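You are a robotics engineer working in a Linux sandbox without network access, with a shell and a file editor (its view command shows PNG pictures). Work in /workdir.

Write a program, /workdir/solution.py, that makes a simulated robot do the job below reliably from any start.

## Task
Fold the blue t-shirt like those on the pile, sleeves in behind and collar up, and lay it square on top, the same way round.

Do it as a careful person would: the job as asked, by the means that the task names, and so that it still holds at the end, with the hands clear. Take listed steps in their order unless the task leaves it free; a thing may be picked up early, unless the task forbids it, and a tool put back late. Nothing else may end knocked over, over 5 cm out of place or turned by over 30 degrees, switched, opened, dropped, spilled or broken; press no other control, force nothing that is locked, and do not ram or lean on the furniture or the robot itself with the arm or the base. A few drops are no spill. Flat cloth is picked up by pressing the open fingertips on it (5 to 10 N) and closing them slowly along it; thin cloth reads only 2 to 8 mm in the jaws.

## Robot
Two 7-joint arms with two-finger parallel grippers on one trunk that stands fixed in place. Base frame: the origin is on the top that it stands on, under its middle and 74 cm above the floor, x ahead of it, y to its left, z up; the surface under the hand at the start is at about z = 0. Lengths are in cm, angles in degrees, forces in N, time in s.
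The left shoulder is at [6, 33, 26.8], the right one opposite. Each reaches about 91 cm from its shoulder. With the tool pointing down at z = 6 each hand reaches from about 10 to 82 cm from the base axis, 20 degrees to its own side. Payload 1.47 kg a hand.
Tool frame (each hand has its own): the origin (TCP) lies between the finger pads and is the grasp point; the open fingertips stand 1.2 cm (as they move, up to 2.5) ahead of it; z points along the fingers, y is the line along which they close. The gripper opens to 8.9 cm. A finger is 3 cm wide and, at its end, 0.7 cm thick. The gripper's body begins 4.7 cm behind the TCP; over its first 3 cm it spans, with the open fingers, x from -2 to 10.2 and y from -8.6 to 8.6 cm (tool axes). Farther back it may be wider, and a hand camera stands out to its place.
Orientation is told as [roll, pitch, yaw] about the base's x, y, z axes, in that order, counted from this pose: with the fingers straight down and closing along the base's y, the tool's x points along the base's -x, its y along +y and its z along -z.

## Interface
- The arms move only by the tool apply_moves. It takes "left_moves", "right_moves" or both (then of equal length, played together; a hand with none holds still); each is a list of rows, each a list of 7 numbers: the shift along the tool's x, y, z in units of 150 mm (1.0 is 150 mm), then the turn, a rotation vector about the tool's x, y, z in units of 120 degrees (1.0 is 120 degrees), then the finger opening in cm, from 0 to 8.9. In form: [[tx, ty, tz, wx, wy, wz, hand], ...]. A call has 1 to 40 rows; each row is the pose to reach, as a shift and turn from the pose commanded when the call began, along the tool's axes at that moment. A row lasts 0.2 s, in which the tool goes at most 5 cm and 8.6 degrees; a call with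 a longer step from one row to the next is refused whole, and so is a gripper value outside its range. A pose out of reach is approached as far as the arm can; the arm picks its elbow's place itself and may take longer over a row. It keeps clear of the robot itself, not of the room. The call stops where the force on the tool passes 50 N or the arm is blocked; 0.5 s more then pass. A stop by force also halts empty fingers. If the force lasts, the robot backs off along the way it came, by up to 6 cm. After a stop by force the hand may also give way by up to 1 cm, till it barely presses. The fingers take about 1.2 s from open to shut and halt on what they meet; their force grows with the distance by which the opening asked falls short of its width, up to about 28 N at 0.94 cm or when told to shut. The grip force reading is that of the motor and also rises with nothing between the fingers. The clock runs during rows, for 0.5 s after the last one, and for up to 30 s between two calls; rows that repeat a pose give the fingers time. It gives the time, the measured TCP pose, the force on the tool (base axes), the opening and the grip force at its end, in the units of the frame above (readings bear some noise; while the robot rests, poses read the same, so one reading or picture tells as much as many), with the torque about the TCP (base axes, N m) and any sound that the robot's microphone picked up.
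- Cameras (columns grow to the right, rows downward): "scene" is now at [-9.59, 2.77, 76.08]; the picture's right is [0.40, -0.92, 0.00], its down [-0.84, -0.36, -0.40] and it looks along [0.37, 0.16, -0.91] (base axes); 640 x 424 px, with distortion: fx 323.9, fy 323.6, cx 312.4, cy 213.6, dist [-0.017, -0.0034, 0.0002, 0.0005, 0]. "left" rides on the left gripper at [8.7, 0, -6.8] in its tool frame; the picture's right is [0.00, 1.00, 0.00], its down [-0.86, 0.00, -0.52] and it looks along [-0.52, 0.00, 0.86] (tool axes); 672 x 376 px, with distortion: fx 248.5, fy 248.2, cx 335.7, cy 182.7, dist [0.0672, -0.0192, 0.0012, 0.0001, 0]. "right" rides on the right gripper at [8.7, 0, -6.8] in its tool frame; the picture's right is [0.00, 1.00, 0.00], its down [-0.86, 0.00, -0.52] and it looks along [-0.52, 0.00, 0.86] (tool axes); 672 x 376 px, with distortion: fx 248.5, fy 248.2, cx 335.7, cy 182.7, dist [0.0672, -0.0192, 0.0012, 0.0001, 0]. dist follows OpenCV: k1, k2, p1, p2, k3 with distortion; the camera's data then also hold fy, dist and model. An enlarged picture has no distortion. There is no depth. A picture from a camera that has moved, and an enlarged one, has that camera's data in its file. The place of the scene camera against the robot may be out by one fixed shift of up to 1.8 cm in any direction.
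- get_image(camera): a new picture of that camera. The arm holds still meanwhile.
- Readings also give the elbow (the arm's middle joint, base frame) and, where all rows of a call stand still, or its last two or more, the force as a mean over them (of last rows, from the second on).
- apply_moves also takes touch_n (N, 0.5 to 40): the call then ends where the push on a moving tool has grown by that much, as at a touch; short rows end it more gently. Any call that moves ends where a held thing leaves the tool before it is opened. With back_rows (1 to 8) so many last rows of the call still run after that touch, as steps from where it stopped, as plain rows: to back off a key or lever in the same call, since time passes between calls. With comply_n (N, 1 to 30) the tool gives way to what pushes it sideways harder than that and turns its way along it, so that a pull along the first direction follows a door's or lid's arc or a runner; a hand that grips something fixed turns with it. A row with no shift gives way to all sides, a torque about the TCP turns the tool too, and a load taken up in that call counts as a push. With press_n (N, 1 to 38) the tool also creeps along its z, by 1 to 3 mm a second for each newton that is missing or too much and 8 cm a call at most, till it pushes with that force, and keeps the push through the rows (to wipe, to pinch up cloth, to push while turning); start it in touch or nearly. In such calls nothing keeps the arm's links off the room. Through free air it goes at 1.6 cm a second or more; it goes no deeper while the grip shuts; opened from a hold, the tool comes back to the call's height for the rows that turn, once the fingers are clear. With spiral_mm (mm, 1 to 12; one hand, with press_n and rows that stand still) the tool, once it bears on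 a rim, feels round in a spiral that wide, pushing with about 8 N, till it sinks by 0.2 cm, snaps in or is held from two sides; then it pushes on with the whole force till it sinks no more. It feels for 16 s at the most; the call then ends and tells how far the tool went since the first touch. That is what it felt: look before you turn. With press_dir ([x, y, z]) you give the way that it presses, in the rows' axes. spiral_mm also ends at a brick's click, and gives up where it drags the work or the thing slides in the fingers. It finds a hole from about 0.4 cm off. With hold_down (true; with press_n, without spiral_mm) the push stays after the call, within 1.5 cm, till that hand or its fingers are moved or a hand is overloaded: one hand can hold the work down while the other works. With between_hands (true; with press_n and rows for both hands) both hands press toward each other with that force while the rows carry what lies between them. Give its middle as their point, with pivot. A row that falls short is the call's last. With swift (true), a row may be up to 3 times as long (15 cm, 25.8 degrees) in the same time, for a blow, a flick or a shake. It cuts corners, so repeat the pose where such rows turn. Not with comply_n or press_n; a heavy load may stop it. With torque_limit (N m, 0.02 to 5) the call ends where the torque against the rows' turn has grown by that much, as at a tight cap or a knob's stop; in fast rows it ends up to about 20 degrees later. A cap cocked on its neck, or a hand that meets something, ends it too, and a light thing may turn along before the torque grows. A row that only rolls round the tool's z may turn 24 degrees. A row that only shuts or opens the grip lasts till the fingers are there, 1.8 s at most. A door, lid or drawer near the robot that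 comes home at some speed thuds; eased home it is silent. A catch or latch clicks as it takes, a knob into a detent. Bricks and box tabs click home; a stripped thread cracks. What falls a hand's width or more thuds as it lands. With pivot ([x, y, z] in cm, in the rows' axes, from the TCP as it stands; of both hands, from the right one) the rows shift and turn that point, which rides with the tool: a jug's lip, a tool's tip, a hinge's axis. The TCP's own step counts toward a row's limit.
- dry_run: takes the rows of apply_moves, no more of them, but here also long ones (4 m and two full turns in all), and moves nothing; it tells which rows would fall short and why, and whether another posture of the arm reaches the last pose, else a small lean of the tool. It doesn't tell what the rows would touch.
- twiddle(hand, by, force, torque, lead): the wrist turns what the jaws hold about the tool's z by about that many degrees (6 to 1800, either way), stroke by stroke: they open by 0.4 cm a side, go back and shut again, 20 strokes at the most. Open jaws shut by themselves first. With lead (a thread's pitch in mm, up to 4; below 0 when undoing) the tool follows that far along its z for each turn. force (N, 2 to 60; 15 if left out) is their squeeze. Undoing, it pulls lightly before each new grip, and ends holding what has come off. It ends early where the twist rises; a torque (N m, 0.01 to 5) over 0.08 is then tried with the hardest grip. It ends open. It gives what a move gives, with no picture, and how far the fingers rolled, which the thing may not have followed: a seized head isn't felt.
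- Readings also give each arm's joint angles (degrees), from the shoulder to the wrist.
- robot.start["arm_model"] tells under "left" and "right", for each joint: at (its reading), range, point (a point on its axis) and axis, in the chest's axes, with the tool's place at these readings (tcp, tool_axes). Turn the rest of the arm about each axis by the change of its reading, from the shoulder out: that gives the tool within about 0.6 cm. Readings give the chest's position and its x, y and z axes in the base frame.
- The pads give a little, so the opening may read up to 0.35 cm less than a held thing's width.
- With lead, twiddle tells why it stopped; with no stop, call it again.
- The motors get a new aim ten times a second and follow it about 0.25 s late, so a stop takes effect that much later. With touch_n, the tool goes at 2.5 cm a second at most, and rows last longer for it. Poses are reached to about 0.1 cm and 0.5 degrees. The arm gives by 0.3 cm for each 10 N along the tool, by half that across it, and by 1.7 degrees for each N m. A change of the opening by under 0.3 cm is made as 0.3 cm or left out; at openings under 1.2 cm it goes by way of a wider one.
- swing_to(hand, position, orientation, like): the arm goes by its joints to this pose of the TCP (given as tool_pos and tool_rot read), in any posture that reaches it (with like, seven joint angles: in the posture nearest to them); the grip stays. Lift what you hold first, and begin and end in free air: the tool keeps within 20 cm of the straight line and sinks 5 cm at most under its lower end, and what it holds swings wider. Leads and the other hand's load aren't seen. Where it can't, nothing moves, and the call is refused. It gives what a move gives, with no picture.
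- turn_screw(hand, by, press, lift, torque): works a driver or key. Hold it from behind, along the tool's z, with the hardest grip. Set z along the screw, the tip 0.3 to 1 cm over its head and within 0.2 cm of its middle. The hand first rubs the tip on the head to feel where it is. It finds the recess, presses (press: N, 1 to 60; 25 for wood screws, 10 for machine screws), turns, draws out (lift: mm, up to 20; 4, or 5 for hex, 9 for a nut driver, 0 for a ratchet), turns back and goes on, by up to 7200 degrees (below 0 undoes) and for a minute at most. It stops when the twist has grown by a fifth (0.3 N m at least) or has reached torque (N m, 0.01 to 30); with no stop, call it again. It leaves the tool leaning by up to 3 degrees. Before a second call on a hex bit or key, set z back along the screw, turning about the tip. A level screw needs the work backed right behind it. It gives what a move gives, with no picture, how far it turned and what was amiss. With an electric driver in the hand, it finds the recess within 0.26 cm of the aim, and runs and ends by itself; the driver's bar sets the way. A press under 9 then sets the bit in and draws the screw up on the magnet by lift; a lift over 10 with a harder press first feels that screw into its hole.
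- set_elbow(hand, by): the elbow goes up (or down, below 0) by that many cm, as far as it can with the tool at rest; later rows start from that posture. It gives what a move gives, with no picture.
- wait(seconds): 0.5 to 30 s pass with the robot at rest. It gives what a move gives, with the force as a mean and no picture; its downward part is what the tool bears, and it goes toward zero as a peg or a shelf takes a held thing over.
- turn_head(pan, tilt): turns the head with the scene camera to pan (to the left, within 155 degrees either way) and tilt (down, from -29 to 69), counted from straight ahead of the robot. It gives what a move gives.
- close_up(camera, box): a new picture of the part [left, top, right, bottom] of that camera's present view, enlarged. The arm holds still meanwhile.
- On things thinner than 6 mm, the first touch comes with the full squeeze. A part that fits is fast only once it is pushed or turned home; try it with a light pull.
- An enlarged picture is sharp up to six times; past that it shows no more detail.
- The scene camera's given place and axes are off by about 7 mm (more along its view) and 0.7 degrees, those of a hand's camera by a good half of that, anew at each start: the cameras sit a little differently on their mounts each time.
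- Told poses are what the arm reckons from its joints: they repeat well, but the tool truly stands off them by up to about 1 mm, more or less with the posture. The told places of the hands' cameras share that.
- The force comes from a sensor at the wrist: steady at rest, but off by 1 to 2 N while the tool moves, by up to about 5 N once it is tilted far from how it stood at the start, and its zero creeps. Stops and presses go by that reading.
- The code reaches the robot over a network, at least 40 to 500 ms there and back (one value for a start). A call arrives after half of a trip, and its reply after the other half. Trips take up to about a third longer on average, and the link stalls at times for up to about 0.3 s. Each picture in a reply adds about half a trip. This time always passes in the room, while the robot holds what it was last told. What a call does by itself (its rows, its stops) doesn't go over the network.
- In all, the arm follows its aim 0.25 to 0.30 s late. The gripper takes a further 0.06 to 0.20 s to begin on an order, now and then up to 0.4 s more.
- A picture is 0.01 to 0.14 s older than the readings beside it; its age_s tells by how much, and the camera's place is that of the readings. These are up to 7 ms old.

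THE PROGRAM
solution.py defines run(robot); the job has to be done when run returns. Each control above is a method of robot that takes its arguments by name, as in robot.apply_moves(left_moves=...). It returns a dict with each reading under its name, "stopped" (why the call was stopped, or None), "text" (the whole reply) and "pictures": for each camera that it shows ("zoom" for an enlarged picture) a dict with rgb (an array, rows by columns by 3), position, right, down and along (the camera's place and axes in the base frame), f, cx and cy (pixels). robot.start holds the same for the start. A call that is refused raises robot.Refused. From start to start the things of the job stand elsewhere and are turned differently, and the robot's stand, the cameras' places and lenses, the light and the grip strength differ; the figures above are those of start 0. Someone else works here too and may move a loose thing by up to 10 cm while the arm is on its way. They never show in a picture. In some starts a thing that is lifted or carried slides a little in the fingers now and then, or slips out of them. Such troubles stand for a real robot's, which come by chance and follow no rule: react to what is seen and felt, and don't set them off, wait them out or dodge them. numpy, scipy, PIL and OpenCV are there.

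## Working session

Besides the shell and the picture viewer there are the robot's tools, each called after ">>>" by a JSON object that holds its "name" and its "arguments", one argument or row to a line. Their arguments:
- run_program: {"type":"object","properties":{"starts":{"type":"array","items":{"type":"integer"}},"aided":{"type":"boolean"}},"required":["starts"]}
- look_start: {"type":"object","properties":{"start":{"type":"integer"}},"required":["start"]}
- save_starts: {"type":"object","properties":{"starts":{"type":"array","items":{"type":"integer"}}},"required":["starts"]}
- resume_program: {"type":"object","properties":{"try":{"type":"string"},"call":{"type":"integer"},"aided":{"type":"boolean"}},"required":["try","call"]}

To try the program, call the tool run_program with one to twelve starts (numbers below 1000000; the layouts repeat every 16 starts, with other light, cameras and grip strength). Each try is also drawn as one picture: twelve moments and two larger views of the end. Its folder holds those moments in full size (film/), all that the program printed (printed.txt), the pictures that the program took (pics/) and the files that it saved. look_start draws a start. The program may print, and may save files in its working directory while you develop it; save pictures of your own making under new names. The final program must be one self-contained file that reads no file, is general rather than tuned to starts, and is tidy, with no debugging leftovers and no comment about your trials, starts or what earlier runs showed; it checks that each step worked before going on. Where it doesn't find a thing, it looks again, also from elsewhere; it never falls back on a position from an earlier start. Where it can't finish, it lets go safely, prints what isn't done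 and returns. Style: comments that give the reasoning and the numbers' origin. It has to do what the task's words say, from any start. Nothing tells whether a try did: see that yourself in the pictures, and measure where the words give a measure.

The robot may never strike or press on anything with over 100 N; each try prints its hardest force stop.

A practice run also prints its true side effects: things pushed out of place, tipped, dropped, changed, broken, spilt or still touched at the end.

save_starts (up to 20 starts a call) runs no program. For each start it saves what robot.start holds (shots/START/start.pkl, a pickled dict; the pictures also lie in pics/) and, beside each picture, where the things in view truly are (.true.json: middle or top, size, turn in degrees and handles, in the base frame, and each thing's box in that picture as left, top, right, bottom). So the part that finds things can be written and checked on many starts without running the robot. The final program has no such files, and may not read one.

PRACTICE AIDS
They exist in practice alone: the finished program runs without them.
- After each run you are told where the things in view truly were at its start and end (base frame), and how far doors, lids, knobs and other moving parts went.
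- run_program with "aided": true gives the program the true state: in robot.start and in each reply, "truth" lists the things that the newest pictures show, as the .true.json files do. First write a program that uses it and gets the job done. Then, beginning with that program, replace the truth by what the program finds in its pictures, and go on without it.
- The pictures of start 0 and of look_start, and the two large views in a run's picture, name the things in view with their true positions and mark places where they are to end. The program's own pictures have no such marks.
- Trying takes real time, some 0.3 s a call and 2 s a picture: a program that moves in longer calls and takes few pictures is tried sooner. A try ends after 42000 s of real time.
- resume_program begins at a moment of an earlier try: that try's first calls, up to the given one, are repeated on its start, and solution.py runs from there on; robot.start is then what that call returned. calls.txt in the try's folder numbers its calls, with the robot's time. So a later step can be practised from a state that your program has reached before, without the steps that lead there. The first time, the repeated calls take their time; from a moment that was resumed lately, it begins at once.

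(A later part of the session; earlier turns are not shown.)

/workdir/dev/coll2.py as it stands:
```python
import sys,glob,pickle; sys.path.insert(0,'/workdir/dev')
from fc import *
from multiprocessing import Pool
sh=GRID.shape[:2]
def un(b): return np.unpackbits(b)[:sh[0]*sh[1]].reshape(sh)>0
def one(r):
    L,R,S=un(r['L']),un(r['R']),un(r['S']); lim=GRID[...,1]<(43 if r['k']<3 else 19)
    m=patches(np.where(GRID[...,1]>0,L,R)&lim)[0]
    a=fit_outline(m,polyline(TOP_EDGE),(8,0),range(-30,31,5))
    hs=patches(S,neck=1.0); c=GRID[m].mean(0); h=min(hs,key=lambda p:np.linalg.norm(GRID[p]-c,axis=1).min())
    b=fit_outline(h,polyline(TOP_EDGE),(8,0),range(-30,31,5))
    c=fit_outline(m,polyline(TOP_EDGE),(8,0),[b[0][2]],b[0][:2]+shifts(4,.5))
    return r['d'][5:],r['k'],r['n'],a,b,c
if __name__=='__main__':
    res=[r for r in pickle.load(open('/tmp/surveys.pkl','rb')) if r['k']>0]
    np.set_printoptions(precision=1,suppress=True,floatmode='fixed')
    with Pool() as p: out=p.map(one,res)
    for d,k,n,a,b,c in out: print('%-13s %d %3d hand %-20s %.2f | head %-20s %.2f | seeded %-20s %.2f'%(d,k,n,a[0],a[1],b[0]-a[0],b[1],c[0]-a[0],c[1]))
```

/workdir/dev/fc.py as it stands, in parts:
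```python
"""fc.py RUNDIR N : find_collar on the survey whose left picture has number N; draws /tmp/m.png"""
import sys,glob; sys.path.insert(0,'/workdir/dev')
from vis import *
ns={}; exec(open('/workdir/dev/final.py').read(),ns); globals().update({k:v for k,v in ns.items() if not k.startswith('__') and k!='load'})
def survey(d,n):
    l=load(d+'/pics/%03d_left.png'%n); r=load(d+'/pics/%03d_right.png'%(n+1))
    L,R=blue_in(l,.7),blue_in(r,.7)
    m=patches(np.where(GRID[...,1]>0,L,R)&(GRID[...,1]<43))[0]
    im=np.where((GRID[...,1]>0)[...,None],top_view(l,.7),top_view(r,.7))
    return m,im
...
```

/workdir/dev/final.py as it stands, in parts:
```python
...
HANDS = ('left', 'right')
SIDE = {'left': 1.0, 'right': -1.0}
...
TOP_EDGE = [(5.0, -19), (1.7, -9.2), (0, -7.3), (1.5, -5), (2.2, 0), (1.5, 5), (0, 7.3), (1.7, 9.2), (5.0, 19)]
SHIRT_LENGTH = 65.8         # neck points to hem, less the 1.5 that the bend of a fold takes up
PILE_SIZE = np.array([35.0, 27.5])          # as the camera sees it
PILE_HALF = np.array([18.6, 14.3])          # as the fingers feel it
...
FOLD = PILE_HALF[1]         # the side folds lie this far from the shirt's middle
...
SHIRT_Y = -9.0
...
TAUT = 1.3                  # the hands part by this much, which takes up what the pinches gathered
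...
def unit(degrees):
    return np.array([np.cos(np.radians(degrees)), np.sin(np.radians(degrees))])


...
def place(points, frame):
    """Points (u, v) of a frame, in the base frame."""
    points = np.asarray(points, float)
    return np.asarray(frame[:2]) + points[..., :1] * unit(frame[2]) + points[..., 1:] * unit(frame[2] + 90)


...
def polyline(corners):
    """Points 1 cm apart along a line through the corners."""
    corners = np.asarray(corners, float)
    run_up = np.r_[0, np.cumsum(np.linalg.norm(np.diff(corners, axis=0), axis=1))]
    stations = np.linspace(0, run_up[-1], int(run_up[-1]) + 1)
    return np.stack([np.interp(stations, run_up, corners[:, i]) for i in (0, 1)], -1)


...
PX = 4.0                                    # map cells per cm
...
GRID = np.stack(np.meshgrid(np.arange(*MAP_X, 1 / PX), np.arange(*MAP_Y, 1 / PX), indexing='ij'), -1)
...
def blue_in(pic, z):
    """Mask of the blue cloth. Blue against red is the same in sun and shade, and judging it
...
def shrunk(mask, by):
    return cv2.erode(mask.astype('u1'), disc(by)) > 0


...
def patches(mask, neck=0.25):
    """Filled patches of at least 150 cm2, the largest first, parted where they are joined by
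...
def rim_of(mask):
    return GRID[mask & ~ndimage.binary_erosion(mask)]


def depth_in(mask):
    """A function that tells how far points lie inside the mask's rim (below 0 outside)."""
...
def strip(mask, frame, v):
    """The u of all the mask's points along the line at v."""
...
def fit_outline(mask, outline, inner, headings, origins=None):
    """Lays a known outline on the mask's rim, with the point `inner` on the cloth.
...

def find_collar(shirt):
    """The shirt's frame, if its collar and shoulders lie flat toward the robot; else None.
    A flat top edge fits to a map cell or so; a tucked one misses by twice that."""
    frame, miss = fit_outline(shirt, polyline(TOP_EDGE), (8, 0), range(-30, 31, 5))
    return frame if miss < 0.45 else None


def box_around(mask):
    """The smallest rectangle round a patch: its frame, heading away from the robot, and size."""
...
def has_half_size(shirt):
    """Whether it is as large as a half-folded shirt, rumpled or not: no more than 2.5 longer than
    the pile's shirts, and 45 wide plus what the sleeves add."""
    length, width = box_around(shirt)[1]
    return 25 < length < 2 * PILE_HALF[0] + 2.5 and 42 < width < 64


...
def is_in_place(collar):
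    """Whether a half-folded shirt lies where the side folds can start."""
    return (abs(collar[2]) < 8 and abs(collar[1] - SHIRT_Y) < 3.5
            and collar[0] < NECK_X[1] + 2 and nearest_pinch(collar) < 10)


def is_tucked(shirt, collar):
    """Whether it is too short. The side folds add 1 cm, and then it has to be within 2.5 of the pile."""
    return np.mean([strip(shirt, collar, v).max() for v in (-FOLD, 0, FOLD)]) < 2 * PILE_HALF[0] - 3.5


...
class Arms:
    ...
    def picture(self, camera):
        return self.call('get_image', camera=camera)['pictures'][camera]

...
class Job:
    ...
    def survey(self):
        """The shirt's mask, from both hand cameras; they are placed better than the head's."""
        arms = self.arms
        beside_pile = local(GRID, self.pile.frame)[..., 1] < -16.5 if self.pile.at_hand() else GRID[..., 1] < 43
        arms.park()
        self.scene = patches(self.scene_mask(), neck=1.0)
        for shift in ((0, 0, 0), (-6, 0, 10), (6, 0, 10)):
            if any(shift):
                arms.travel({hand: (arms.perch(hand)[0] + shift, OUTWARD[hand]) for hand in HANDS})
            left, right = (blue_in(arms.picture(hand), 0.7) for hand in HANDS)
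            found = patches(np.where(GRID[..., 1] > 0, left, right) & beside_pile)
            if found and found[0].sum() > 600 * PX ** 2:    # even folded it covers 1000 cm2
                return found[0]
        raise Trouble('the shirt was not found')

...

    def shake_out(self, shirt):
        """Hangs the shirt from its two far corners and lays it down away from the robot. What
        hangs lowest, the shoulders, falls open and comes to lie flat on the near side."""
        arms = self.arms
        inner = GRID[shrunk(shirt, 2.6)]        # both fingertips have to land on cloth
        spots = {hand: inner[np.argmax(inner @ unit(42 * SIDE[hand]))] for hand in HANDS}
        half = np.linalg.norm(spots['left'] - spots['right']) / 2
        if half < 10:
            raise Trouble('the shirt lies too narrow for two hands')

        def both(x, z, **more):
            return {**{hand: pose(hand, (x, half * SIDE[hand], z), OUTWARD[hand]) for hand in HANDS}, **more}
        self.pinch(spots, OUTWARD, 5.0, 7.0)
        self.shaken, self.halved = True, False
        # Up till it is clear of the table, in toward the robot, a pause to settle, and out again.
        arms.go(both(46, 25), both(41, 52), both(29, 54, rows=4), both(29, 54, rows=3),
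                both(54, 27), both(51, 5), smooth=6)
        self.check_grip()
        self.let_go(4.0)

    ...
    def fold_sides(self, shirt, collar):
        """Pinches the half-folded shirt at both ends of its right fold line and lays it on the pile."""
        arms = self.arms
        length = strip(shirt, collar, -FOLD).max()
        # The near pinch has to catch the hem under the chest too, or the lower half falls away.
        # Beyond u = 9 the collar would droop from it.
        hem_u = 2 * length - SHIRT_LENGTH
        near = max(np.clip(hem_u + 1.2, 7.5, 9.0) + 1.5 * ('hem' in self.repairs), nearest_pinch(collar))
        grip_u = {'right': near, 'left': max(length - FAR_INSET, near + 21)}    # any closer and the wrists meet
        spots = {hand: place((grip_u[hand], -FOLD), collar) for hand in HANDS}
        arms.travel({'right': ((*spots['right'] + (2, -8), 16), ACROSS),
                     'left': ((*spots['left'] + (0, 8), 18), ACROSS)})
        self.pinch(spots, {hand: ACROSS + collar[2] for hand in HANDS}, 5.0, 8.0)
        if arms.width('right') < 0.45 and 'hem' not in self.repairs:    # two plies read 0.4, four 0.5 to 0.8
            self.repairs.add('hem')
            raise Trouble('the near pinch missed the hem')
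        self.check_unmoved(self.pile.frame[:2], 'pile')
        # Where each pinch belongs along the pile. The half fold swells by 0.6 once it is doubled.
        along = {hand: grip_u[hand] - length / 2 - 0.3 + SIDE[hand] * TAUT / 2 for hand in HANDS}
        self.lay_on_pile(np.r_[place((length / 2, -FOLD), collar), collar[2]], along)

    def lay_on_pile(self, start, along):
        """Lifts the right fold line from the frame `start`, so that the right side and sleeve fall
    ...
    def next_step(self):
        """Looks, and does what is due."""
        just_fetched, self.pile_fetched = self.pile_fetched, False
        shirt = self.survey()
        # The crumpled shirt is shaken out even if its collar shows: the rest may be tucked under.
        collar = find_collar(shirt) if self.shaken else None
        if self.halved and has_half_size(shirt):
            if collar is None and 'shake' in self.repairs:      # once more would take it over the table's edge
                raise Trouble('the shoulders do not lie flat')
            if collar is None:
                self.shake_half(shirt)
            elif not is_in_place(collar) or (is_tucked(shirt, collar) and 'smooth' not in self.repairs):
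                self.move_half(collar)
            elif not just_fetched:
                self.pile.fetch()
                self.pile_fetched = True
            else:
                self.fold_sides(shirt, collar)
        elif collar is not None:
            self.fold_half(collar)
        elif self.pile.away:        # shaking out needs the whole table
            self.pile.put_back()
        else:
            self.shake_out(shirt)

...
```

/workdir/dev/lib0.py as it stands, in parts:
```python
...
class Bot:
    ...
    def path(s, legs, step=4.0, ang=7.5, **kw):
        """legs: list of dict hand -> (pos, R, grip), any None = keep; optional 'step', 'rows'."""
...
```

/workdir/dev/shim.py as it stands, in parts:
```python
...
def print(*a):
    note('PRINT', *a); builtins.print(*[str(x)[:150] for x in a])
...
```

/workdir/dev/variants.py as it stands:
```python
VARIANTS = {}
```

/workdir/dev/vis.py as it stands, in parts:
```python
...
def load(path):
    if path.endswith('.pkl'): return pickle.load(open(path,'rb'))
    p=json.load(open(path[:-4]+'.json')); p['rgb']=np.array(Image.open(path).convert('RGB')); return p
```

View /tmp/m.png

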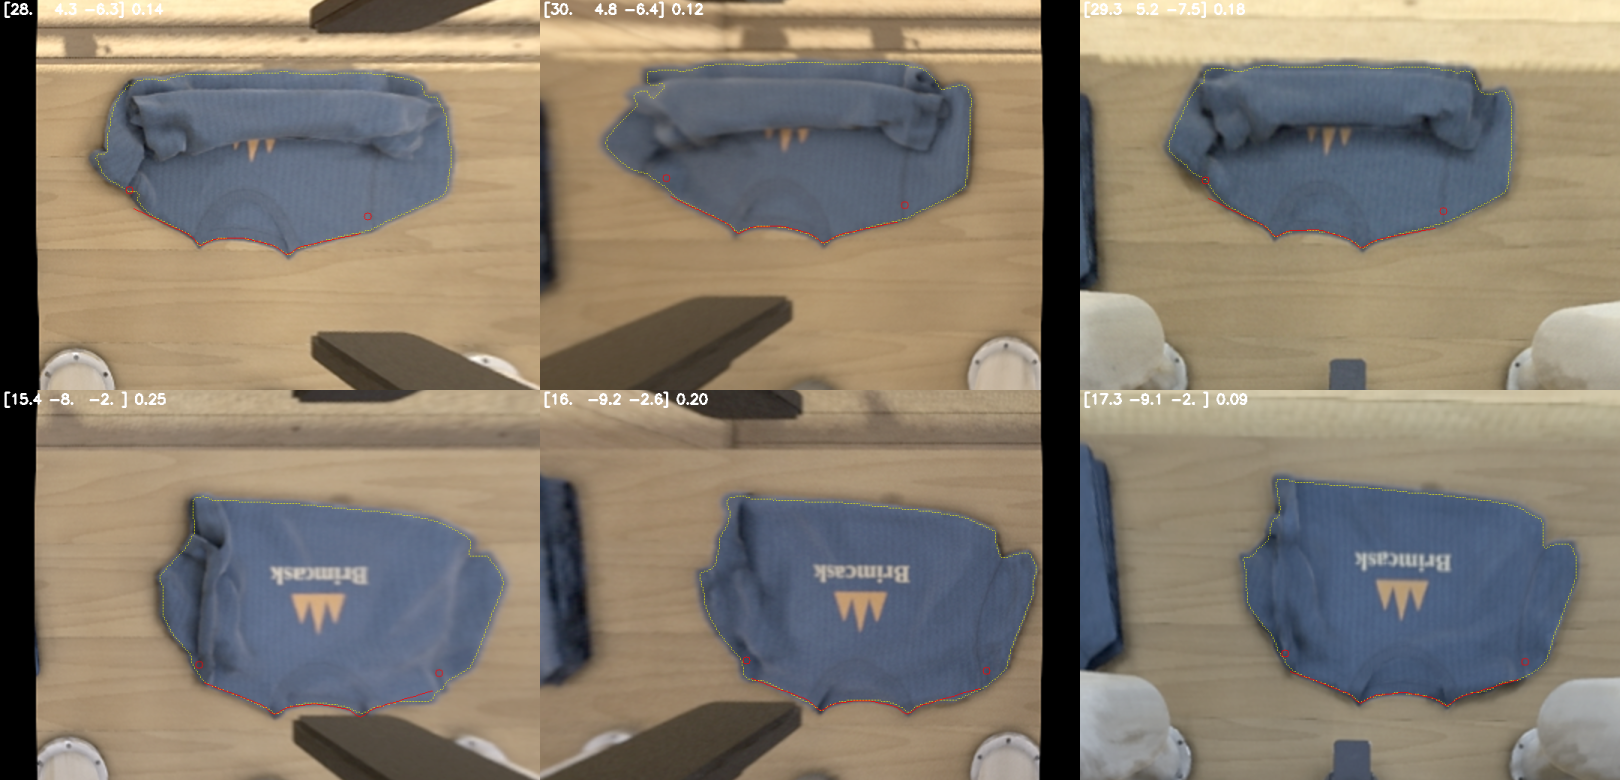

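```bash
cd /workdir; cat > dev/coll4.py <<'EOF'
import sys,glob,pickle; sys.path.insert(0,'/workdir/dev')
from fc import *
from coll2 import un
from multiprocessing import Pool
T=polyline(TOP_EDGE); NECK=np.array([(0,-7.3),(0,7.3)])
def one(r):
    lim=GRID[...,1]<(43 if r['k']<3 else 19); out=[]
    for c in 'LRS':
        m=patches(un(r[c])&lim)[0]; dep=depth_in(m)
        f,miss=fit_outline(m,T,(8,0),range(-30,31,5))
        rim=rim_of(m)[::3]; rim=rim[np.linalg.norm(rim-f[:2],axis=1)>9]
        g,miss2=fit_outline(m,T,(8,0),range(-30,31,5),rim-(2.2,0))
        out.append((f,miss,dep(place(NECK,f)).min(),miss2,dep(place(NECK,g)).min(),np.linalg.norm((g-f)[:2])))
    return r['d'][5:],r['k'],out
if __name__=='__main__':
    res=[r for r in pickle.load(open('/tmp/surveys.pkl','rb'))]
    with Pool() as p: out=p.map(one,res)
    np.set_printoptions(precision=2,suppress=True,floatmode='fixed',linewidth=200)
    for name,sel in (('crumpled',lambda d,k:k==0),('shaken',lambda d,k:k==1),('halved',lambda d,k:k>1 and '121' not in d),('botched',lambda d,k:k>1 and '121' in d)):
        o=[x[2] for x in out if sel(*x[:2])]
        for i,c in enumerate('LRS'):
            A=np.array([x[i][1:] for x in o]); B=A[A[:,4]>6]
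            q=lambda a:np.percentile(a,[0,10,50,90,100])
            print(name,c,len(A),'miss',q(A[:,0]),'neck',q(A[:,1]),'| wrong miss',q(B[:,2]) if len(B) else '','neck',q(B[:,3]) if len(B) else '')
    for d,k,o in out:
        if k>0 and '121' not in d:
            F=np.array([x[0] for x in o])
            if np.ptp(F[:,:2],axis=0).max()>4 or max(x[1] for x in o)>.28: print(d,k,F.ravel(),[round(x[1],2) for x in o])
EOF
time python3 dev/coll4.py; python3 dev/eu.py 039
```

```text
crumpled L 36 miss [0.63 0.83 0.95 0.99 1.00] neck [-2.90 -2.12 -1.74 -0.73 -0.68] | wrong miss [0.80 0.89 1.05 1.14 1.25] neck [-4.19 -2.23 -0.98 -0.61 -0.15]
crumpled R 36 miss [0.45 0.62 0.82 1.05 1.14] neck [-3.30 -2.10 -1.80 -1.17 -0.03] | wrong miss [0.70 0.78 1.03 1.19 1.22] neck [-4.20 -2.68 -1.46 -1.01 -0.50]
crumpled S 36 miss [0.78 0.91 1.00 1.03 1.14] neck [-3.04 -2.43 -1.67 -1.02 -0.58] | wrong miss [0.92 1.07 1.13 1.17 1.22] neck [-3.32 -3.12 -2.82 -1.64  0.16]
shaken L 36 miss [0.09 0.10 0.14 0.23 0.25] neck [-0.35 -0.26 -0.19 -0.11 -0.03] | wrong miss [0.38 0.39 0.41 0.44 0.46] neck [-1.99 -1.69 -1.57 -1.51 -1.42]
shaken R 36 miss [0.08 0.10 0.13 0.21 0.23] neck [-0.44 -0.32 -0.21 -0.14 -0.08] | wrong miss [0.46 0.48 0.52 0.63 0.74] neck [-2.45 -1.87 -1.44 -1.29 -1.13]
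shaken S 36 miss [0.09 0.10 0.13 0.21 0.24] neck [-0.31 -0.23 -0.17 -0.08  0.03] | wrong miss [0.43 0.47 0.49 0.51 0.55] neck [-1.63 -1.51 -1.39 -1.30 -1.21]
halved L 70 miss [0.08 0.11 0.16 0.26 0.46] neck [-2.44 -1.31 -0.37 -0.18 -0.06] | wrong miss [0.57 0.68 0.80 0.99 1.09] neck [-3.47 -1.94 -0.97 -0.41 -0.28]
halved R 70 miss [0.08 0.09 0.13 0.18 0.25] neck [-0.49 -0.27 -0.18 -0.10  0.00] | wrong miss [0.59 0.66 0.78 0.88 1.03] neck [-2.15 -1.31 -0.75 -0.29 -0.18]
halved S 70 miss [0.08 0.10 0.14 0.19 0.23] neck [-0.38 -0.29 -0.16 -0.09  0.02] | wrong miss [0.71 0.84 0.99 1.09 1.10] neck [-3.95 -3.09 -2.01 -0.81 -0.58]
botched L 6 miss [0.61 0.61 0.62 0.67 0.72] neck [-2.56 -2.56 -2.50 -2.21 -1.92] | wrong miss [0.73 0.73 0.73 0.75 0.77] neck [-2.24 -2.21 -2.17 -1.30 -0.50]
botched R 6 miss [0.54 0.55 0.57 0.60 0.60] neck [-2.57 -2.55 -2.29 -2.05 -1.86] | wrong miss [0.66 0.66 0.67 0.77 0.87] neck [-2.40 -2.40 -2.25 -1.40 -0.64]
botched S 6 miss [0.54 0.54 0.55 0.58 0.62] neck [-1.95 -1.93 -1.90 -1.82 -1.81] | wrong miss [0.58 0.58 0.58 0.69 0.78] neck [-2.39 -2.37 -2.33 -1.34 -0.35]
037_start105 2 [19.48 -9.81  2.29 18.74 -9.33 -0.98 19.37 -9.07 -0.49] [0.46, 0.11, 0.13]
037_start105 3 [19.31 -8.99  1.32 18.75 -9.47 -0.58 19.37 -9.07 -0.49] [0.39, 0.09, 0.13]
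037_start97 3 [ 19.06  -8.22  -0.69  19.47 -11.44   0.16  17.62 -10.50  -0.23] [0.3, 0.13, 0.16]
039_start129 2 [16.24 -6.76 -2.04 16.31 -9.23 -3.08 15.69 -7.61 -2.73] [0.3, 0.24, 0.12]
039_start129 3 [16.33 -6.98 -1.62 16.33 -9.05 -3.39 15.66 -7.74 -2.60] [0.32, 0.25, 0.12]
      left n/m/f | right n/m/f | far l/m/r | neck l/r
119 [ 14.3  13.8  13.4 -14.1 -13.8 -13.8  17.6  17.6  17.7 -17.9 -17.7] LxW 35.5 x 27.7 over -0.0 short 1.0 | end 35.5 x 27.8
120 [ 14.5  13.6  12.5 -14.1 -14.2 -13.9  19.8  18.5  17.6 -16.3 -16.5] LxW 35.0 x 27.6 over 1.2 short 2.3 | end 34.6 x 27.5
121 no packet IndexError('list index out of range')
122 [ 14.4  14.2  13.5 -13.7 -13.9 -14.2  18.4  18.1  18.3 -18.2 -17.6] LxW 36.1 x 28.0 over 0.1 short 1.0 | end 36.0 x 28.0
123 [ 14.6  14.2  13.5 -13.5 -13.5 -14.2  18.6  17.8  18.2 -17.7 -17.3] LxW 35.7 x 27.8 over 0.3 short 1.3 | end 35.7 x 27.9
124 [ 14.9  14.6  13.3 -13.8 -13.7 -14.4  19.5  18.5  17.9 -17.8 -18.2] LxW 36.6 x 28.3 over 0.9 short 1.0 | end 36.6 x 28.1
125 [ 14.3  14.1  13.5 -14.9 -14.2 -14.1  19.7  18.5  17.7 -18.1 -17.1] LxW 36.2 x 28.3 over 1.1 short 1.5 | end 36.1 x 28.3
126 [ 14.6  14.4  13.4 -14.1 -13.6 -14.1  18.6  18.2  18.3 -18.3 -17.6] LxW 36.3 x 28.0 over 0.3 short 1.0 | end 36.1 x 27.9
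127 [ 14.1  14.2  13.4 -13.9 -13.6 -14.1  20.3  19.7  17.9 -17.2 -16.9] LxW 36.4 x 27.7 over 1.7 short 1.7 | end 36.4 x 27.7
128 [ 15.7  14.9  13.7 -14.3 -14.2 -14.1  18.8  18.1  17.7 -17.9 -17.6] LxW 36.0 x 29.0 over 1.4 short 1.0 | end 36.0 x 29.0
129 [ 14.3  14.1  13.4 -13.6 -13.5 -13.8  18.7  18.4  17.7 -18.2 -17.3] LxW 36.0 x 27.6 over 0.1 short 1.3 | end 35.5 x 27.6
130 [ 14.1  14.1  13.6 -13.6 -13.4 -13.6  18.4  17.8  17.7 -17.8 -17.2] LxW 35.5 x 27.4 over -0.2 short 1.4 | end 35.2 x 27.3
mean [ 14.5  14.2  13.4 -14.0 -13.8 -14.0  19.0  18.3  17.9 -17.8 -17.4] 
sd   [0.5 0.3 0.3 0.4 0.3 0.2 0.7 0.5 0.2 0.5 0.4] 
bare [ 14.0  13.6  13.3 -13.8 -13.6 -13.5  17.6  17.7  17.3 -17.4 -17.2]
real	0m23.097s
user	0m36.013s
sys	0m3.140s
```

View /tmp/e.png

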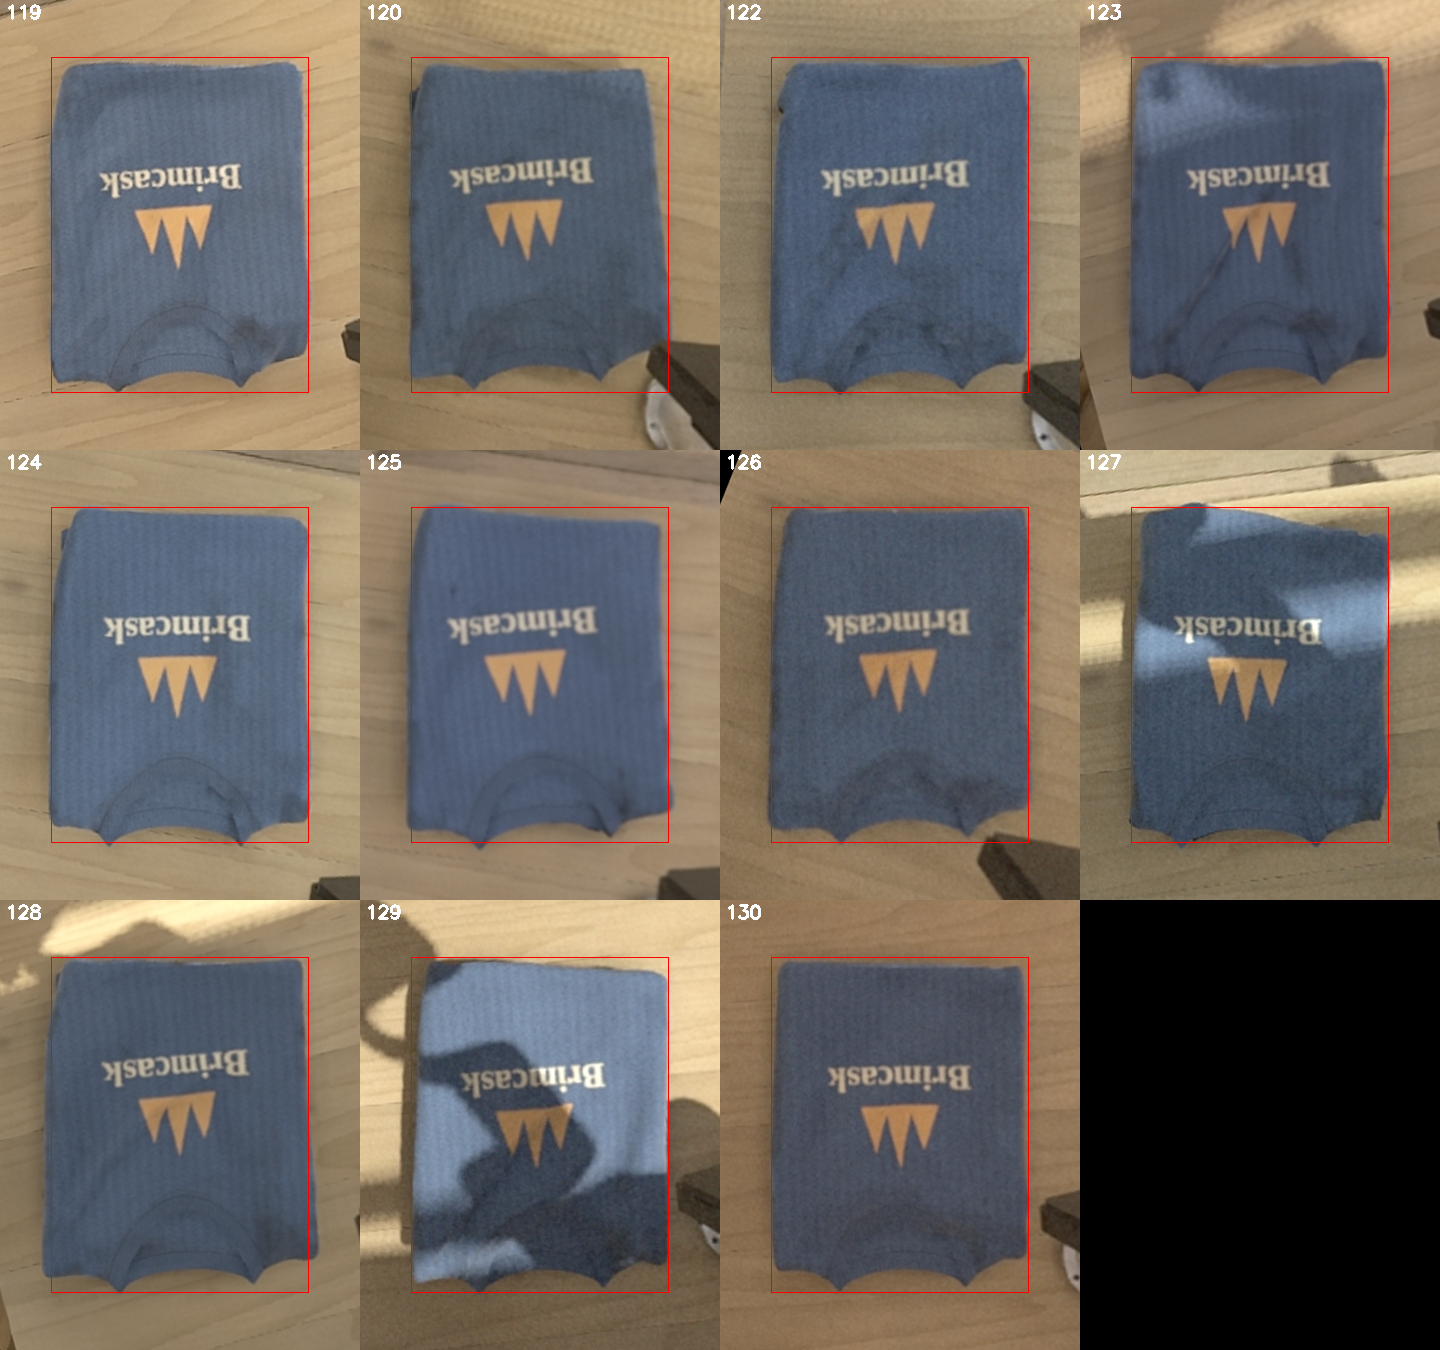

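```bash
cd /workdir; python3 dev/eu.py 038 > /tmp/eu38.txt; python3 dev/eu.py 037 > /tmp/eu37.txt; python3 dev/eu.py 039 > /tmp/eu39.txt; cat > dev/coll5.py <<'EOF'
import sys,glob,pickle,re; sys.path.insert(0,'/workdir/dev')
from fc import *
from coll2 import un
T=polyline(TOP_EDGE)
res=pickle.load(open('/tmp/surveys.pkl','rb')); fin={}
for run in ('37','38','39'):
    for l in open(f'/tmp/eu{run}.txt'):
        m=re.match(r'(\d+) \[(.*?)\]',l)
        if m: fin[f'runs/0{run}_start{m[1]}']=np.array(m[2].split(),float)
np.set_printoptions(precision=1,suppress=True,floatmode='fixed',linewidth=220); X=[]
for d in fin:
    rs=[r for r in res if r['d']==d]; r=rs[-1]; lim=GRID[...,1]<19
    R=patches(un(r['R'])&lim)[0]; L=patches(un(r['L'])&lim)[0]; st=patches(np.where(GRID[...,1]>0,un(r['L']),un(r['R']))&lim)[0]
    f=fit_outline(R,T,(8,0),range(-30,31,5))[0]; g=fit_outline(st,T,(8,0),range(-30,31,5))[0]
    ln=np.array([strip(R,f,v).max() for v in (18,12,0,-FOLD)]); used=strip(st,g,-FOLD).max()
    r1=rs[1]; fl=[fit_outline(patches(m&(GRID[...,1]<43))[0],T,(8,0),range(-30,31,5))[0] for m in (un(r1['L']),un(r1['R']),np.where(GRID[...,1]>0,un(r1['L']),un(r1['R'])))]
    dh1=fl[2][2]-(fl[0][2]+fl[1][2])/2
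    e=fin[d]; print(d[5:],'len l18/l12/m/r',ln,'used %.1f'%used,'hdg %.1f err1 %.1f err2 %.1f'%(f[2],dh1,g[2]-f[2]),'| far',e[6:9],'neck',e[9:],'left',e[:3],'right',e[3:6])
    X.append([ln[1]-ln[3],f[2],dh1,g[2]-f[2],ln[3],e[6]-e[8],e[6],e[8],e[9:].mean(),e[9]-e[10],e[2]-e[0],e[5]-e[3]])
X=np.array(X); names='skew hdg err1 err2 lenR farL-R farL farR neck neckL-R leftF-N rightF-N'.split()
np.set_printoptions(precision=2); print(names); print(X.mean(0)); print(X.std(0))
for n,row in zip(names,np.corrcoef(X.T)): print('%-9s'%n,row)
EOF
python3 dev/coll5.py
```

```text
037_start96 len l18/l12/m/r [34.8 35.1 35.8 36.0] used 36.0 hdg -0.8 err1 -1.3 err2 -0.4 | far [17.3 16.9 17.5] neck [-17.8 -17.5] left [13.4 12.9 12.5] right [-14.2 -13.8 -13.8]
037_start97 len l18/l12/m/r [35.8 36.1 36.3 35.7] used 35.8 hdg 0.2 err1 -0.4 err2 1.7 | far [17.8 17.6 17.6] neck [-17.7 -18.2] left [13.8 13.1 12.6] right [-13.3 -13.7 -13.6]
037_start98 len l18/l12/m/r [35.8 36.0 36.2 36.2] used 36.0 hdg -2.1 err1 1.7 err2 1.1 | far [17.7 17.6 17.7] neck [-18.8 -18.8] left [14.3 13.8 13.2] right [-14.8 -14.6 -14.9]
037_start99 len l18/l12/m/r [34.8 35.1 35.2 34.5] used 34.7 hdg 3.0 err1 -2.7 err2 -2.5 | far [18.7 19.2 17.6] neck [-15.9 -15.8] left [13.5 12.9 12.6] right [-13.9 -13.9 -13.8]
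037_start100 len l18/l12/m/r [36.7 37.0 37.0 36.9] used 36.8 hdg -0.8 err1 1.0 err2 0.7 | far [20.1 19.1 18.1] neck [-17.7 -17.9] left [14.2 13.5 12.8] right [-13.6 -13.8 -14.5]
037_start101 len l18/l12/m/r [36.1 36.3 36.3 35.3] used 35.6 hdg 1.0 err1 -1.8 err2 -1.8 | far [19.6 19.3 19.3] neck [-17.1 -16.9] left [13.6 13.2 12.7] right [-14.1 -14.3 -14.7]
037_start102 len l18/l12/m/r [37.7 37.9 37.3 36.9] used 37.1 hdg 0.6 err1 -1.4 err2 -1.9 | far [17.9 17.7 17.3] neck [-18.4 -18.4] left [13.7 13.5 12.8] right [-13.9 -14.2 -14.3]
037_start103 len l18/l12/m/r [36.0 36.2 36.0 35.2] used 35.1 hdg -1.6 err1 1.8 err2 1.9 | far [18.2 18.2 18.4] neck [-17.3 -17.5] left [13.6 13.7 13.6] right [-14.6 -14.3 -13.8]
037_start104 len l18/l12/m/r [35.5 35.7 35.3 34.4] used 34.1 hdg -1.7 err1 1.9 err2 2.7 | far [20.3 19.2 17.9] neck [-16.6 -17.2] left [13.6 12.9 12.8] right [-14.6 -14.2 -14.4]
037_start105 len l18/l12/m/r [35.6 36.1 36.5 36.2] used 36.3 hdg -0.6 err1 0.8 err2 1.0 | far [18.8 18.4 17.5] neck [-17.6 -18.1] left [14.5 13.6 12.6] right [-13.4 -13.4 -14.1]
037_start106 len l18/l12/m/r [35.2 35.4 35.8 35.5] used 35.5 hdg 0.3 err1 -1.2 err2 -0.2 | far [18.3 17.6 18.2] neck [-18.5 -17.4] left [13.3 13.1 12.8] right [-14.3 -14.1 -13.8]
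037_start107 len l18/l12/m/r [35.2 35.4 35.7 35.5] used 35.7 hdg -2.2 err1 1.8 err2 1.3 | far [18.5 18.4 18.1] neck [-18.5 -18.7] left [14.4 14.1 13.5] right [-14.4 -14.1 -14.4]
038_start97 len l18/l12/m/r [34.4 34.9 35.7 36.1] used 36.1 hdg -2.5 err1 2.3 err2 1.7 | far [19.3 18.6 18.4] neck [-17.8 -18.2] left [14.4 14.3 14.1] right [-13.9 -13.7 -13.9]
038_start99 len l18/l12/m/r [35.6 36.0 35.9 35.7] used 35.8 hdg 2.3 err1 -2.9 err2 -2.1 | far [19.3 18.4 18.6] neck [-17.3 -16.6] left [13.9 13.3 12.8] right [-13.9 -13.8 -13.9]
038_start103 len l18/l12/m/r [35.5 36.0 36.4 36.1] used 36.2 hdg -2.0 err1 1.7 err2 1.2 | far [20.8 20.1 18.9] neck [-17.3 -17.6] left [14.1 14.3 14.2] right [-14.2 -13.8 -13.9]
038_start108 len l18/l12/m/r [35.9 36.2 36.7 37.0] used 36.8 hdg -2.9 err1 2.4 err2 1.7 | far [17.3 17.3 17.4] neck [-17.8 -18.1] left [14.9 14.1 12.6] right [-13.5 -13.5 -14.2]
038_start109 len l18/l12/m/r [35.7 36.0 36.0 36.3] used 36.3 hdg -0.3 err1 -0.2 err2 0.7 | far [18.3 17.8 17.8] neck [-18.1 -18.3] left [14.4 13.7 13.3] right [-13.7 -13.9 -14.6]
038_start110 len l18/l12/m/r [35.8 36.2 36.7 36.6] used 36.4 hdg -1.4 err1 2.0 err2 1.9 | far [19.8 18.8 17.9] neck [-17.5 -17.7] left [14.8 14.4 13.7] right [-14.3 -13.7 -14.2]
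038_start111 len l18/l12/m/r [35.0 35.4 35.7 35.5] used 35.4 hdg -1.3 err1 0.3 err2 0.2 | far [18.4 18.4 18.4] neck [-18.1 -17.7] left [13.6 13.6 13.5] right [-14.3 -14.5 -14.3]
038_start112 len l18/l12/m/r [35.9 36.0 36.3 36.3] used 36.3 hdg -1.3 err1 0.8 err2 0.6 | far [17.9 17.1 17.3] neck [-18.5 -18.1] left [14.9 14.3 13.2] right [-14.2 -13.6 -13.9]
038_start114 len l18/l12/m/r [36.4 36.7 37.3 37.8] used 37.8 hdg -1.3 err1 0.5 err2 -0.1 | far [17.4 16.9 17.6] neck [-18.3 -18.4] left [14.4 13.8 13.6] right [-13.8 -13.5 -14.3]
038_start116 len l18/l12/m/r [35.9 35.8 35.3 34.8] used 34.6 hdg -1.1 err1 0.5 err2 1.1 | far [18.7 17.8 16.9] neck [-17.9 -17.8] left [14.5 14.4 14.2] right [-14.7 -14.5 -14.3]
038_start117 len l18/l12/m/r [36.1 36.1 35.9 35.1] used 35.1 hdg -0.1 err1 -0.7 err2 0.2 | far [17.5 17.2 17.1] neck [-17.4 -17.3] left [14.5 13.6 12.8] right [-13.9 -13.9 -14.3]
038_start118 len l18/l12/m/r [36.9 37.2 37.4 37.3] used 37.3 hdg -0.7 err1 0.2 err2 -0.3 | far [17.4 18.1 19.1] neck [-19.1 -18.2] left [14.2 14.1 14.1] right [-14.5 -14.1 -13.9]
039_start119 len l18/l12/m/r [36.0 36.3 36.2 36.2] used 36.2 hdg -0.8 err1 0.8 err2 0.2 | far [17.6 17.6 17.7] neck [-17.9 -17.7] left [14.3 13.8 13.4] right [-14.1 -13.8 -13.8]
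039_start120 len l18/l12/m/r [34.8 35.2 34.9 34.0] used 34.0 hdg 1.5 err1 -1.6 err2 0.5 | far [19.8 18.5 17.6] neck [-16.3 -16.5] left [14.5 13.6 12.5] right [-14.1 -14.2 -13.9]
039_start122 len l18/l12/m/r [36.5 36.7 36.8 36.7] used 36.7 hdg -1.6 err1 1.5 err2 0.4 | far [18.4 18.1 18.3] neck [-18.2 -17.6] left [14.4 14.2 13.5] right [-13.7 -13.9 -14.2]
039_start123 len l18/l12/m/r [36.3 36.6 36.8 36.4] used 36.5 hdg -0.1 err1 -0.8 err2 -0.6 | far [18.6 17.8 18.2] neck [-17.7 -17.3] left [14.6 14.2 13.5] right [-13.5 -13.5 -14.2]
039_start124 len l18/l12/m/r [34.5 35.2 35.9 36.2] used 36.2 hdg -1.2 err1 0.7 err2 0.3 | far [19.5 18.5 17.9] neck [-17.8 -18.2] left [14.9 14.6 13.3] right [-13.8 -13.7 -14.4]
039_start125 len l18/l12/m/r [35.0 35.0 34.8 33.7] used 34.0 hdg -2.7 err1 1.5 err2 1.6 | far [19.7 18.5 17.7] neck [-18.1 -17.1] left [14.3 14.1 13.5] right [-14.9 -14.2 -14.1]
039_start126 len l18/l12/m/r [36.2 36.6 36.9 36.8] used 37.0 hdg 0.1 err1 -0.6 err2 -0.8 | far [18.6 18.2 18.3] neck [-18.3 -17.6] left [14.6 14.4 13.4] right [-14.1 -13.6 -14.1]
039_start127 len l18/l12/m/r [35.9 36.1 36.0 35.0] used 34.8 hdg 0.8 err1 -1.2 err2 -0.6 | far [20.3 19.7 17.9] neck [-17.2 -16.9] left [14.1 14.2 13.4] right [-13.9 -13.6 -14.1]
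039_start128 len l18/l12/m/r [34.2 34.7 34.7 34.5] used 34.2 hdg -2.4 err1 2.0 err2 1.6 | far [18.8 18.1 17.7] neck [-17.9 -17.6] left [15.7 14.9 13.7] right [-14.3 -14.2 -14.1]
039_start129 len l18/l12/m/r [35.2 35.6 35.5 34.8] used 35.0 hdg -3.4 err1 2.1 err2 1.8 | far [18.7 18.4 17.7] neck [-18.2 -17.3] left [14.3 14.1 13.4] right [-13.6 -13.5 -13.8]
039_start130 len l18/l12/m/r [35.0 35.4 35.6 35.5] used 35.5 hdg -1.9 err1 1.7 err2 0.8 | far [18.4 17.8 17.7] neck [-17.8 -17.2] left [14.1 14.1 13.6] right [-13.6 -13.4 -13.6]
['skew', 'hdg', 'err1', 'err2', 'lenR', 'farL-R', 'farL', 'farR', 'neck', 'neckL-R', 'leftF-N', 'rightF-N']
[  0.16  -0.83   0.38   0.44  35.79   0.75  18.68  17.92 -17.71  -0.14  -0.99  -0.07]
[0.69 1.42 1.47 1.23 0.95 0.91 0.94 0.53 0.60 0.46 0.58 0.46]
skew      [ 1.00  0.29 -0.26 -0.07 -0.69  0.37  0.31 -0.09  0.50 -0.14  0.08  0.24]
hdg       [ 0.29  1.00 -0.94 -0.80 -0.09  0.03  0.07  0.08  0.54 -0.06 -0.09 -0.12]
err1      [-0.26 -0.94  1.00  0.86  0.10  0.08  0.05 -0.05 -0.45  0.23  0.06  0.09]
err2      [-0.07 -0.80  0.86  1.00 -0.17  0.25  0.12 -0.20 -0.26  0.36 -0.04  0.16]
lenR      [-0.69 -0.09  0.10 -0.17  1.00 -0.51 -0.39  0.17 -0.61  0.11 -0.01 -0.43]
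farL-R    [ 0.37  0.03  0.08  0.25 -0.51  1.00  0.84 -0.23  0.48  0.30 -0.17 -0.03]
farL      [ 0.31  0.07  0.05  0.12 -0.39  0.84  1.00  0.34  0.49  0.18  0.10  0.02]
farR      [-0.09  0.08 -0.05 -0.20  0.17 -0.23  0.34  1.00  0.05 -0.20  0.47  0.08]
neck      [ 0.50  0.54 -0.45 -0.26 -0.61  0.48  0.49  0.05  1.00  0.04 -0.06  0.11]
neckL-R   [-0.14 -0.06  0.23  0.36  0.11  0.30  0.18 -0.20  0.04  1.00 -0.23 -0.36]
leftF-N   [ 0.08 -0.09  0.06 -0.04 -0.01 -0.17  0.10  0.47 -0.06 -0.23  1.00  0.47]
rightF-N  [ 0.24 -0.12  0.09  0.16 -0.43 -0.03  0.02  0.08  0.11 -0.36  0.47  1.00]
```

```bash
cd /workdir; python3 - <<'EOF'
p='dev/final.py'; s=open(p).read()
def rep(a,b):
    global s
    assert s.count(a)==1,a; s=s.replace(a,b)
rep('''def find_collar(shirt):
    """The shirt's frame, if its collar and shoulders lie flat toward the robot; else None.
    A flat top edge fits to a map cell or so; a tucked one misses by twice that."""
    frame, miss = fit_outline(shirt, polyline(TOP_EDGE), (8, 0), range(-30, 31, 5))
    return frame if miss < 0.45 else None
''','''def find_collar(views):
    """The shirt's frame, if its collar and shoulders lie flat toward the robot; else None.
    The cameras disagree by up to 2 cm, so each view is fitted by itself, and the nearer counts more.
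    A flat top edge fits to a map cell; a tucked one misses by twice that. A fit that takes one
    neck point for the other is nearly as close, but leaves the second over 1 cm off the cloth."""
    frames, weights = [], []
    for hand, shirt in views.items():
        frame, miss = fit_outline(shirt, polyline(TOP_EDGE), (8, 0), range(-30, 31, 5))
        if miss < 0.42 and depth_in(shirt)(place(NECK_POINTS, frame)).min() > -0.8:
            frames.append(frame)
            weights.append(np.interp(frame[1] * SIDE[hand], [SHIRT_Y, -SHIRT_Y], [0.01, 1]))
    return np.average(frames, axis=0, weights=weights) if frames else None
''')
rep('''SHIRT_LENGTH = 65.8 ''','''NECK_POINTS = [corner for corner in TOP_EDGE if corner[0] == 0]
SHIRT_LENGTH = 65.8 ''')
rep('''def is_tucked(shirt, collar):
    """Whether it is too short. The side folds add 1 cm, and then it has to be within 2.5 of the pile."""
    return np.mean([strip(shirt, collar, v).max() for v in (-FOLD, 0, FOLD)]) < 2 * PILE_HALF[0] - 3.5
''','''def lengths(shirt, collar):
    """From the neck points to the half fold: on the right fold line, the middle and the left fold line."""
    return [strip(shirt, collar, v).max() for v in (-FOLD, 0, FOLD)]


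def is_tucked(shirt, collar):
    """Whether it is too short. The side folds add 1 cm, and then it has to be within 2.5 of the pile."""
    return np.mean(lengths(shirt, collar)) < 2 * PILE_HALF[0] - 3.5
''')
rep('''        """The shirt's mask, from both hand cameras; they are placed better than the head's."""''',
    '''        """The shirt's patch in each hand's camera; these are placed better than the head's."""''')
rep('''            left, right = (blue_in(arms.picture(hand), 0.7) for hand in HANDS)
            found = patches(np.where(GRID[..., 1] > 0, left, right) & beside_pile)
            if found and found[0].sum() > 600 * PX ** 2:    # even folded it covers 1000 cm2
                return found[0]
''','''            found = [patches(blue_in(arms.picture(hand), 0.7) & beside_pile) for hand in HANDS]
            if all(seen and seen[0].sum() > 600 * PX ** 2 for seen in found):   # even folded it covers 1000 cm2
                return {hand: seen[0] for hand, seen in zip(HANDS, found)}
''')
rep('''    def shake_out(self, shirt):''','''    def shake_out(self, views):''')
rep('''        inner = GRID[shrunk(shirt, 2.6)]        # both fingertips have to land on cloth
        spots = {hand: inner[np.argmax(inner @ unit(42 * SIDE[hand]))] for hand in HANDS}
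''','''        inner = {hand: GRID[shrunk(views[hand], 2.6)] for hand in HANDS}    # both fingertips have to land on cloth
        spots = {hand: inner[hand][np.argmax(inner[hand] @ unit(42 * SIDE[hand]))] for hand in HANDS}
''')
rep('''        length = strip(shirt, collar, -FOLD).max()
''','''        length, longest = lengths(shirt, collar)[0], max(lengths(shirt, collar))
''')
rep('''        along = {hand: grip_u[hand] - length / 2 - 0.3 + SIDE[hand] * TAUT / 2 for hand in HANDS}
        self.lay_on_pile(np.r_[place((length / 2, -FOLD), collar), collar[2]], along)''',
'''        along = {hand: grip_u[hand] - longest / 2 - 0.3 + SIDE[hand] * TAUT / 2 for hand in HANDS}
        self.lay_on_pile(np.r_[place((longest / 2, -FOLD), collar), collar[2]], along)''')
rep('''        shirt = self.survey()
        # The crumpled shirt is shaken out even if its collar shows: the rest may be tucked under.
        collar = find_collar(shirt) if self.shaken else None
''','''        views = self.survey()
        # The crumpled shirt is shaken out even if its collar shows: the rest may be tucked under.
        collar = find_collar(views) if self.shaken else None
        shirt = views['right']      # the half-folded shirt lies on this camera's side
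''')
rep('''            self.shake_out(shirt)''','''            self.shake_out(views)''')
open(p,'w').write(s)
EOF
cat > dev/coll6.py <<'EOF'
import sys,glob,pickle,re; sys.path.insert(0,'/workdir/dev')
from fc import *
from coll2 import un
old={}; exec(open('dev/final_039.py').read(),old)
res=pickle.load(open('/tmp/surveys.pkl','rb'))
np.set_printoptions(precision=1,suppress=True,floatmode='fixed',linewidth=220); D={0:[],1:[],2:[]}; B=[]
for r in res:
    lim=GRID[...,1]<(43 if r['k']<3 or '121' in r['d'] else 19); L,R=un(r['L'])&lim,un(r['R'])&lim
    views={'left':patches(L)[0],'right':patches(R)[0]}; st=patches(np.where(GRID[...,1]>0,L,R))[0]
    if r['k']==0:
        i=GRID[shrunk(st,2.6)]; d=[]
        for h in HANDS:
            j=GRID[shrunk(views[h],2.6)]; u=unit(42*SIDE[h]); d+=list(j[np.argmax(j@u)]-i[np.argmax(i@u)])
        D[0].append(d); continue
    c=find_collar(views); o=old['find_collar'](st)
    if c is None or o is None or np.abs(c-o).max()>3.2: print(r['d'],r['k'],c,o)
    else: D[min(r['k'],2)].append(c-o)
    if r['k']>1:
        B.append([*box_around(views['right'])[1],*box_around(st)[1]])
        if c is not None and not(has_half_size(views['right']) and is_in_place(c) and not is_tucked(views['right'],c)): print('repair',r['d'],r['k'],c,B[-1])
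for k in D: A=np.array(D[k]); print(k,len(A),A.mean(0),A.min(0),A.max(0))
B=np.array(B); print(B.min(0),B.max(0))
EOF
python3 dev/coll6.py; python3 -m pyflakes dev/final.py 2>/dev/null; awk 'length>120' dev/final.py; grep -n "find_collar\|survey\|shake_out" dev/shim.py dev/replay.py dev/variants.py
```

```text
runs/039_start121 1 [28.5  4.4 -6.3] [30.0 -9.5 13.7]
runs/039_start121 2 None None
runs/039_start121 3 None None
runs/039_start121 4 None None
runs/039_start121 5 None None
runs/039_start121 6 None None
runs/039_start121 7 None None
0 36 [0.0 0.0 0.0 0.0] [0.0 0.0 0.0 0.0] [0.0 0.0 0.0 0.0]
1 35 [ 0.1  0.1 -0.3] [-0.0 -0.9 -2.3] [0.3 1.3 2.9]
2 70 [ 0.1  0.0 -0.5] [-0.4 -0.8 -2.9] [0.5 0.5 2.5]
[33.8 52.6 33.9 45.9] [37.8 59.3 37.8 59.3]
dev/shim.py:41:_collar, _place = find_collar, is_in_place
dev/shim.py:42:def find_collar(shirt):
```

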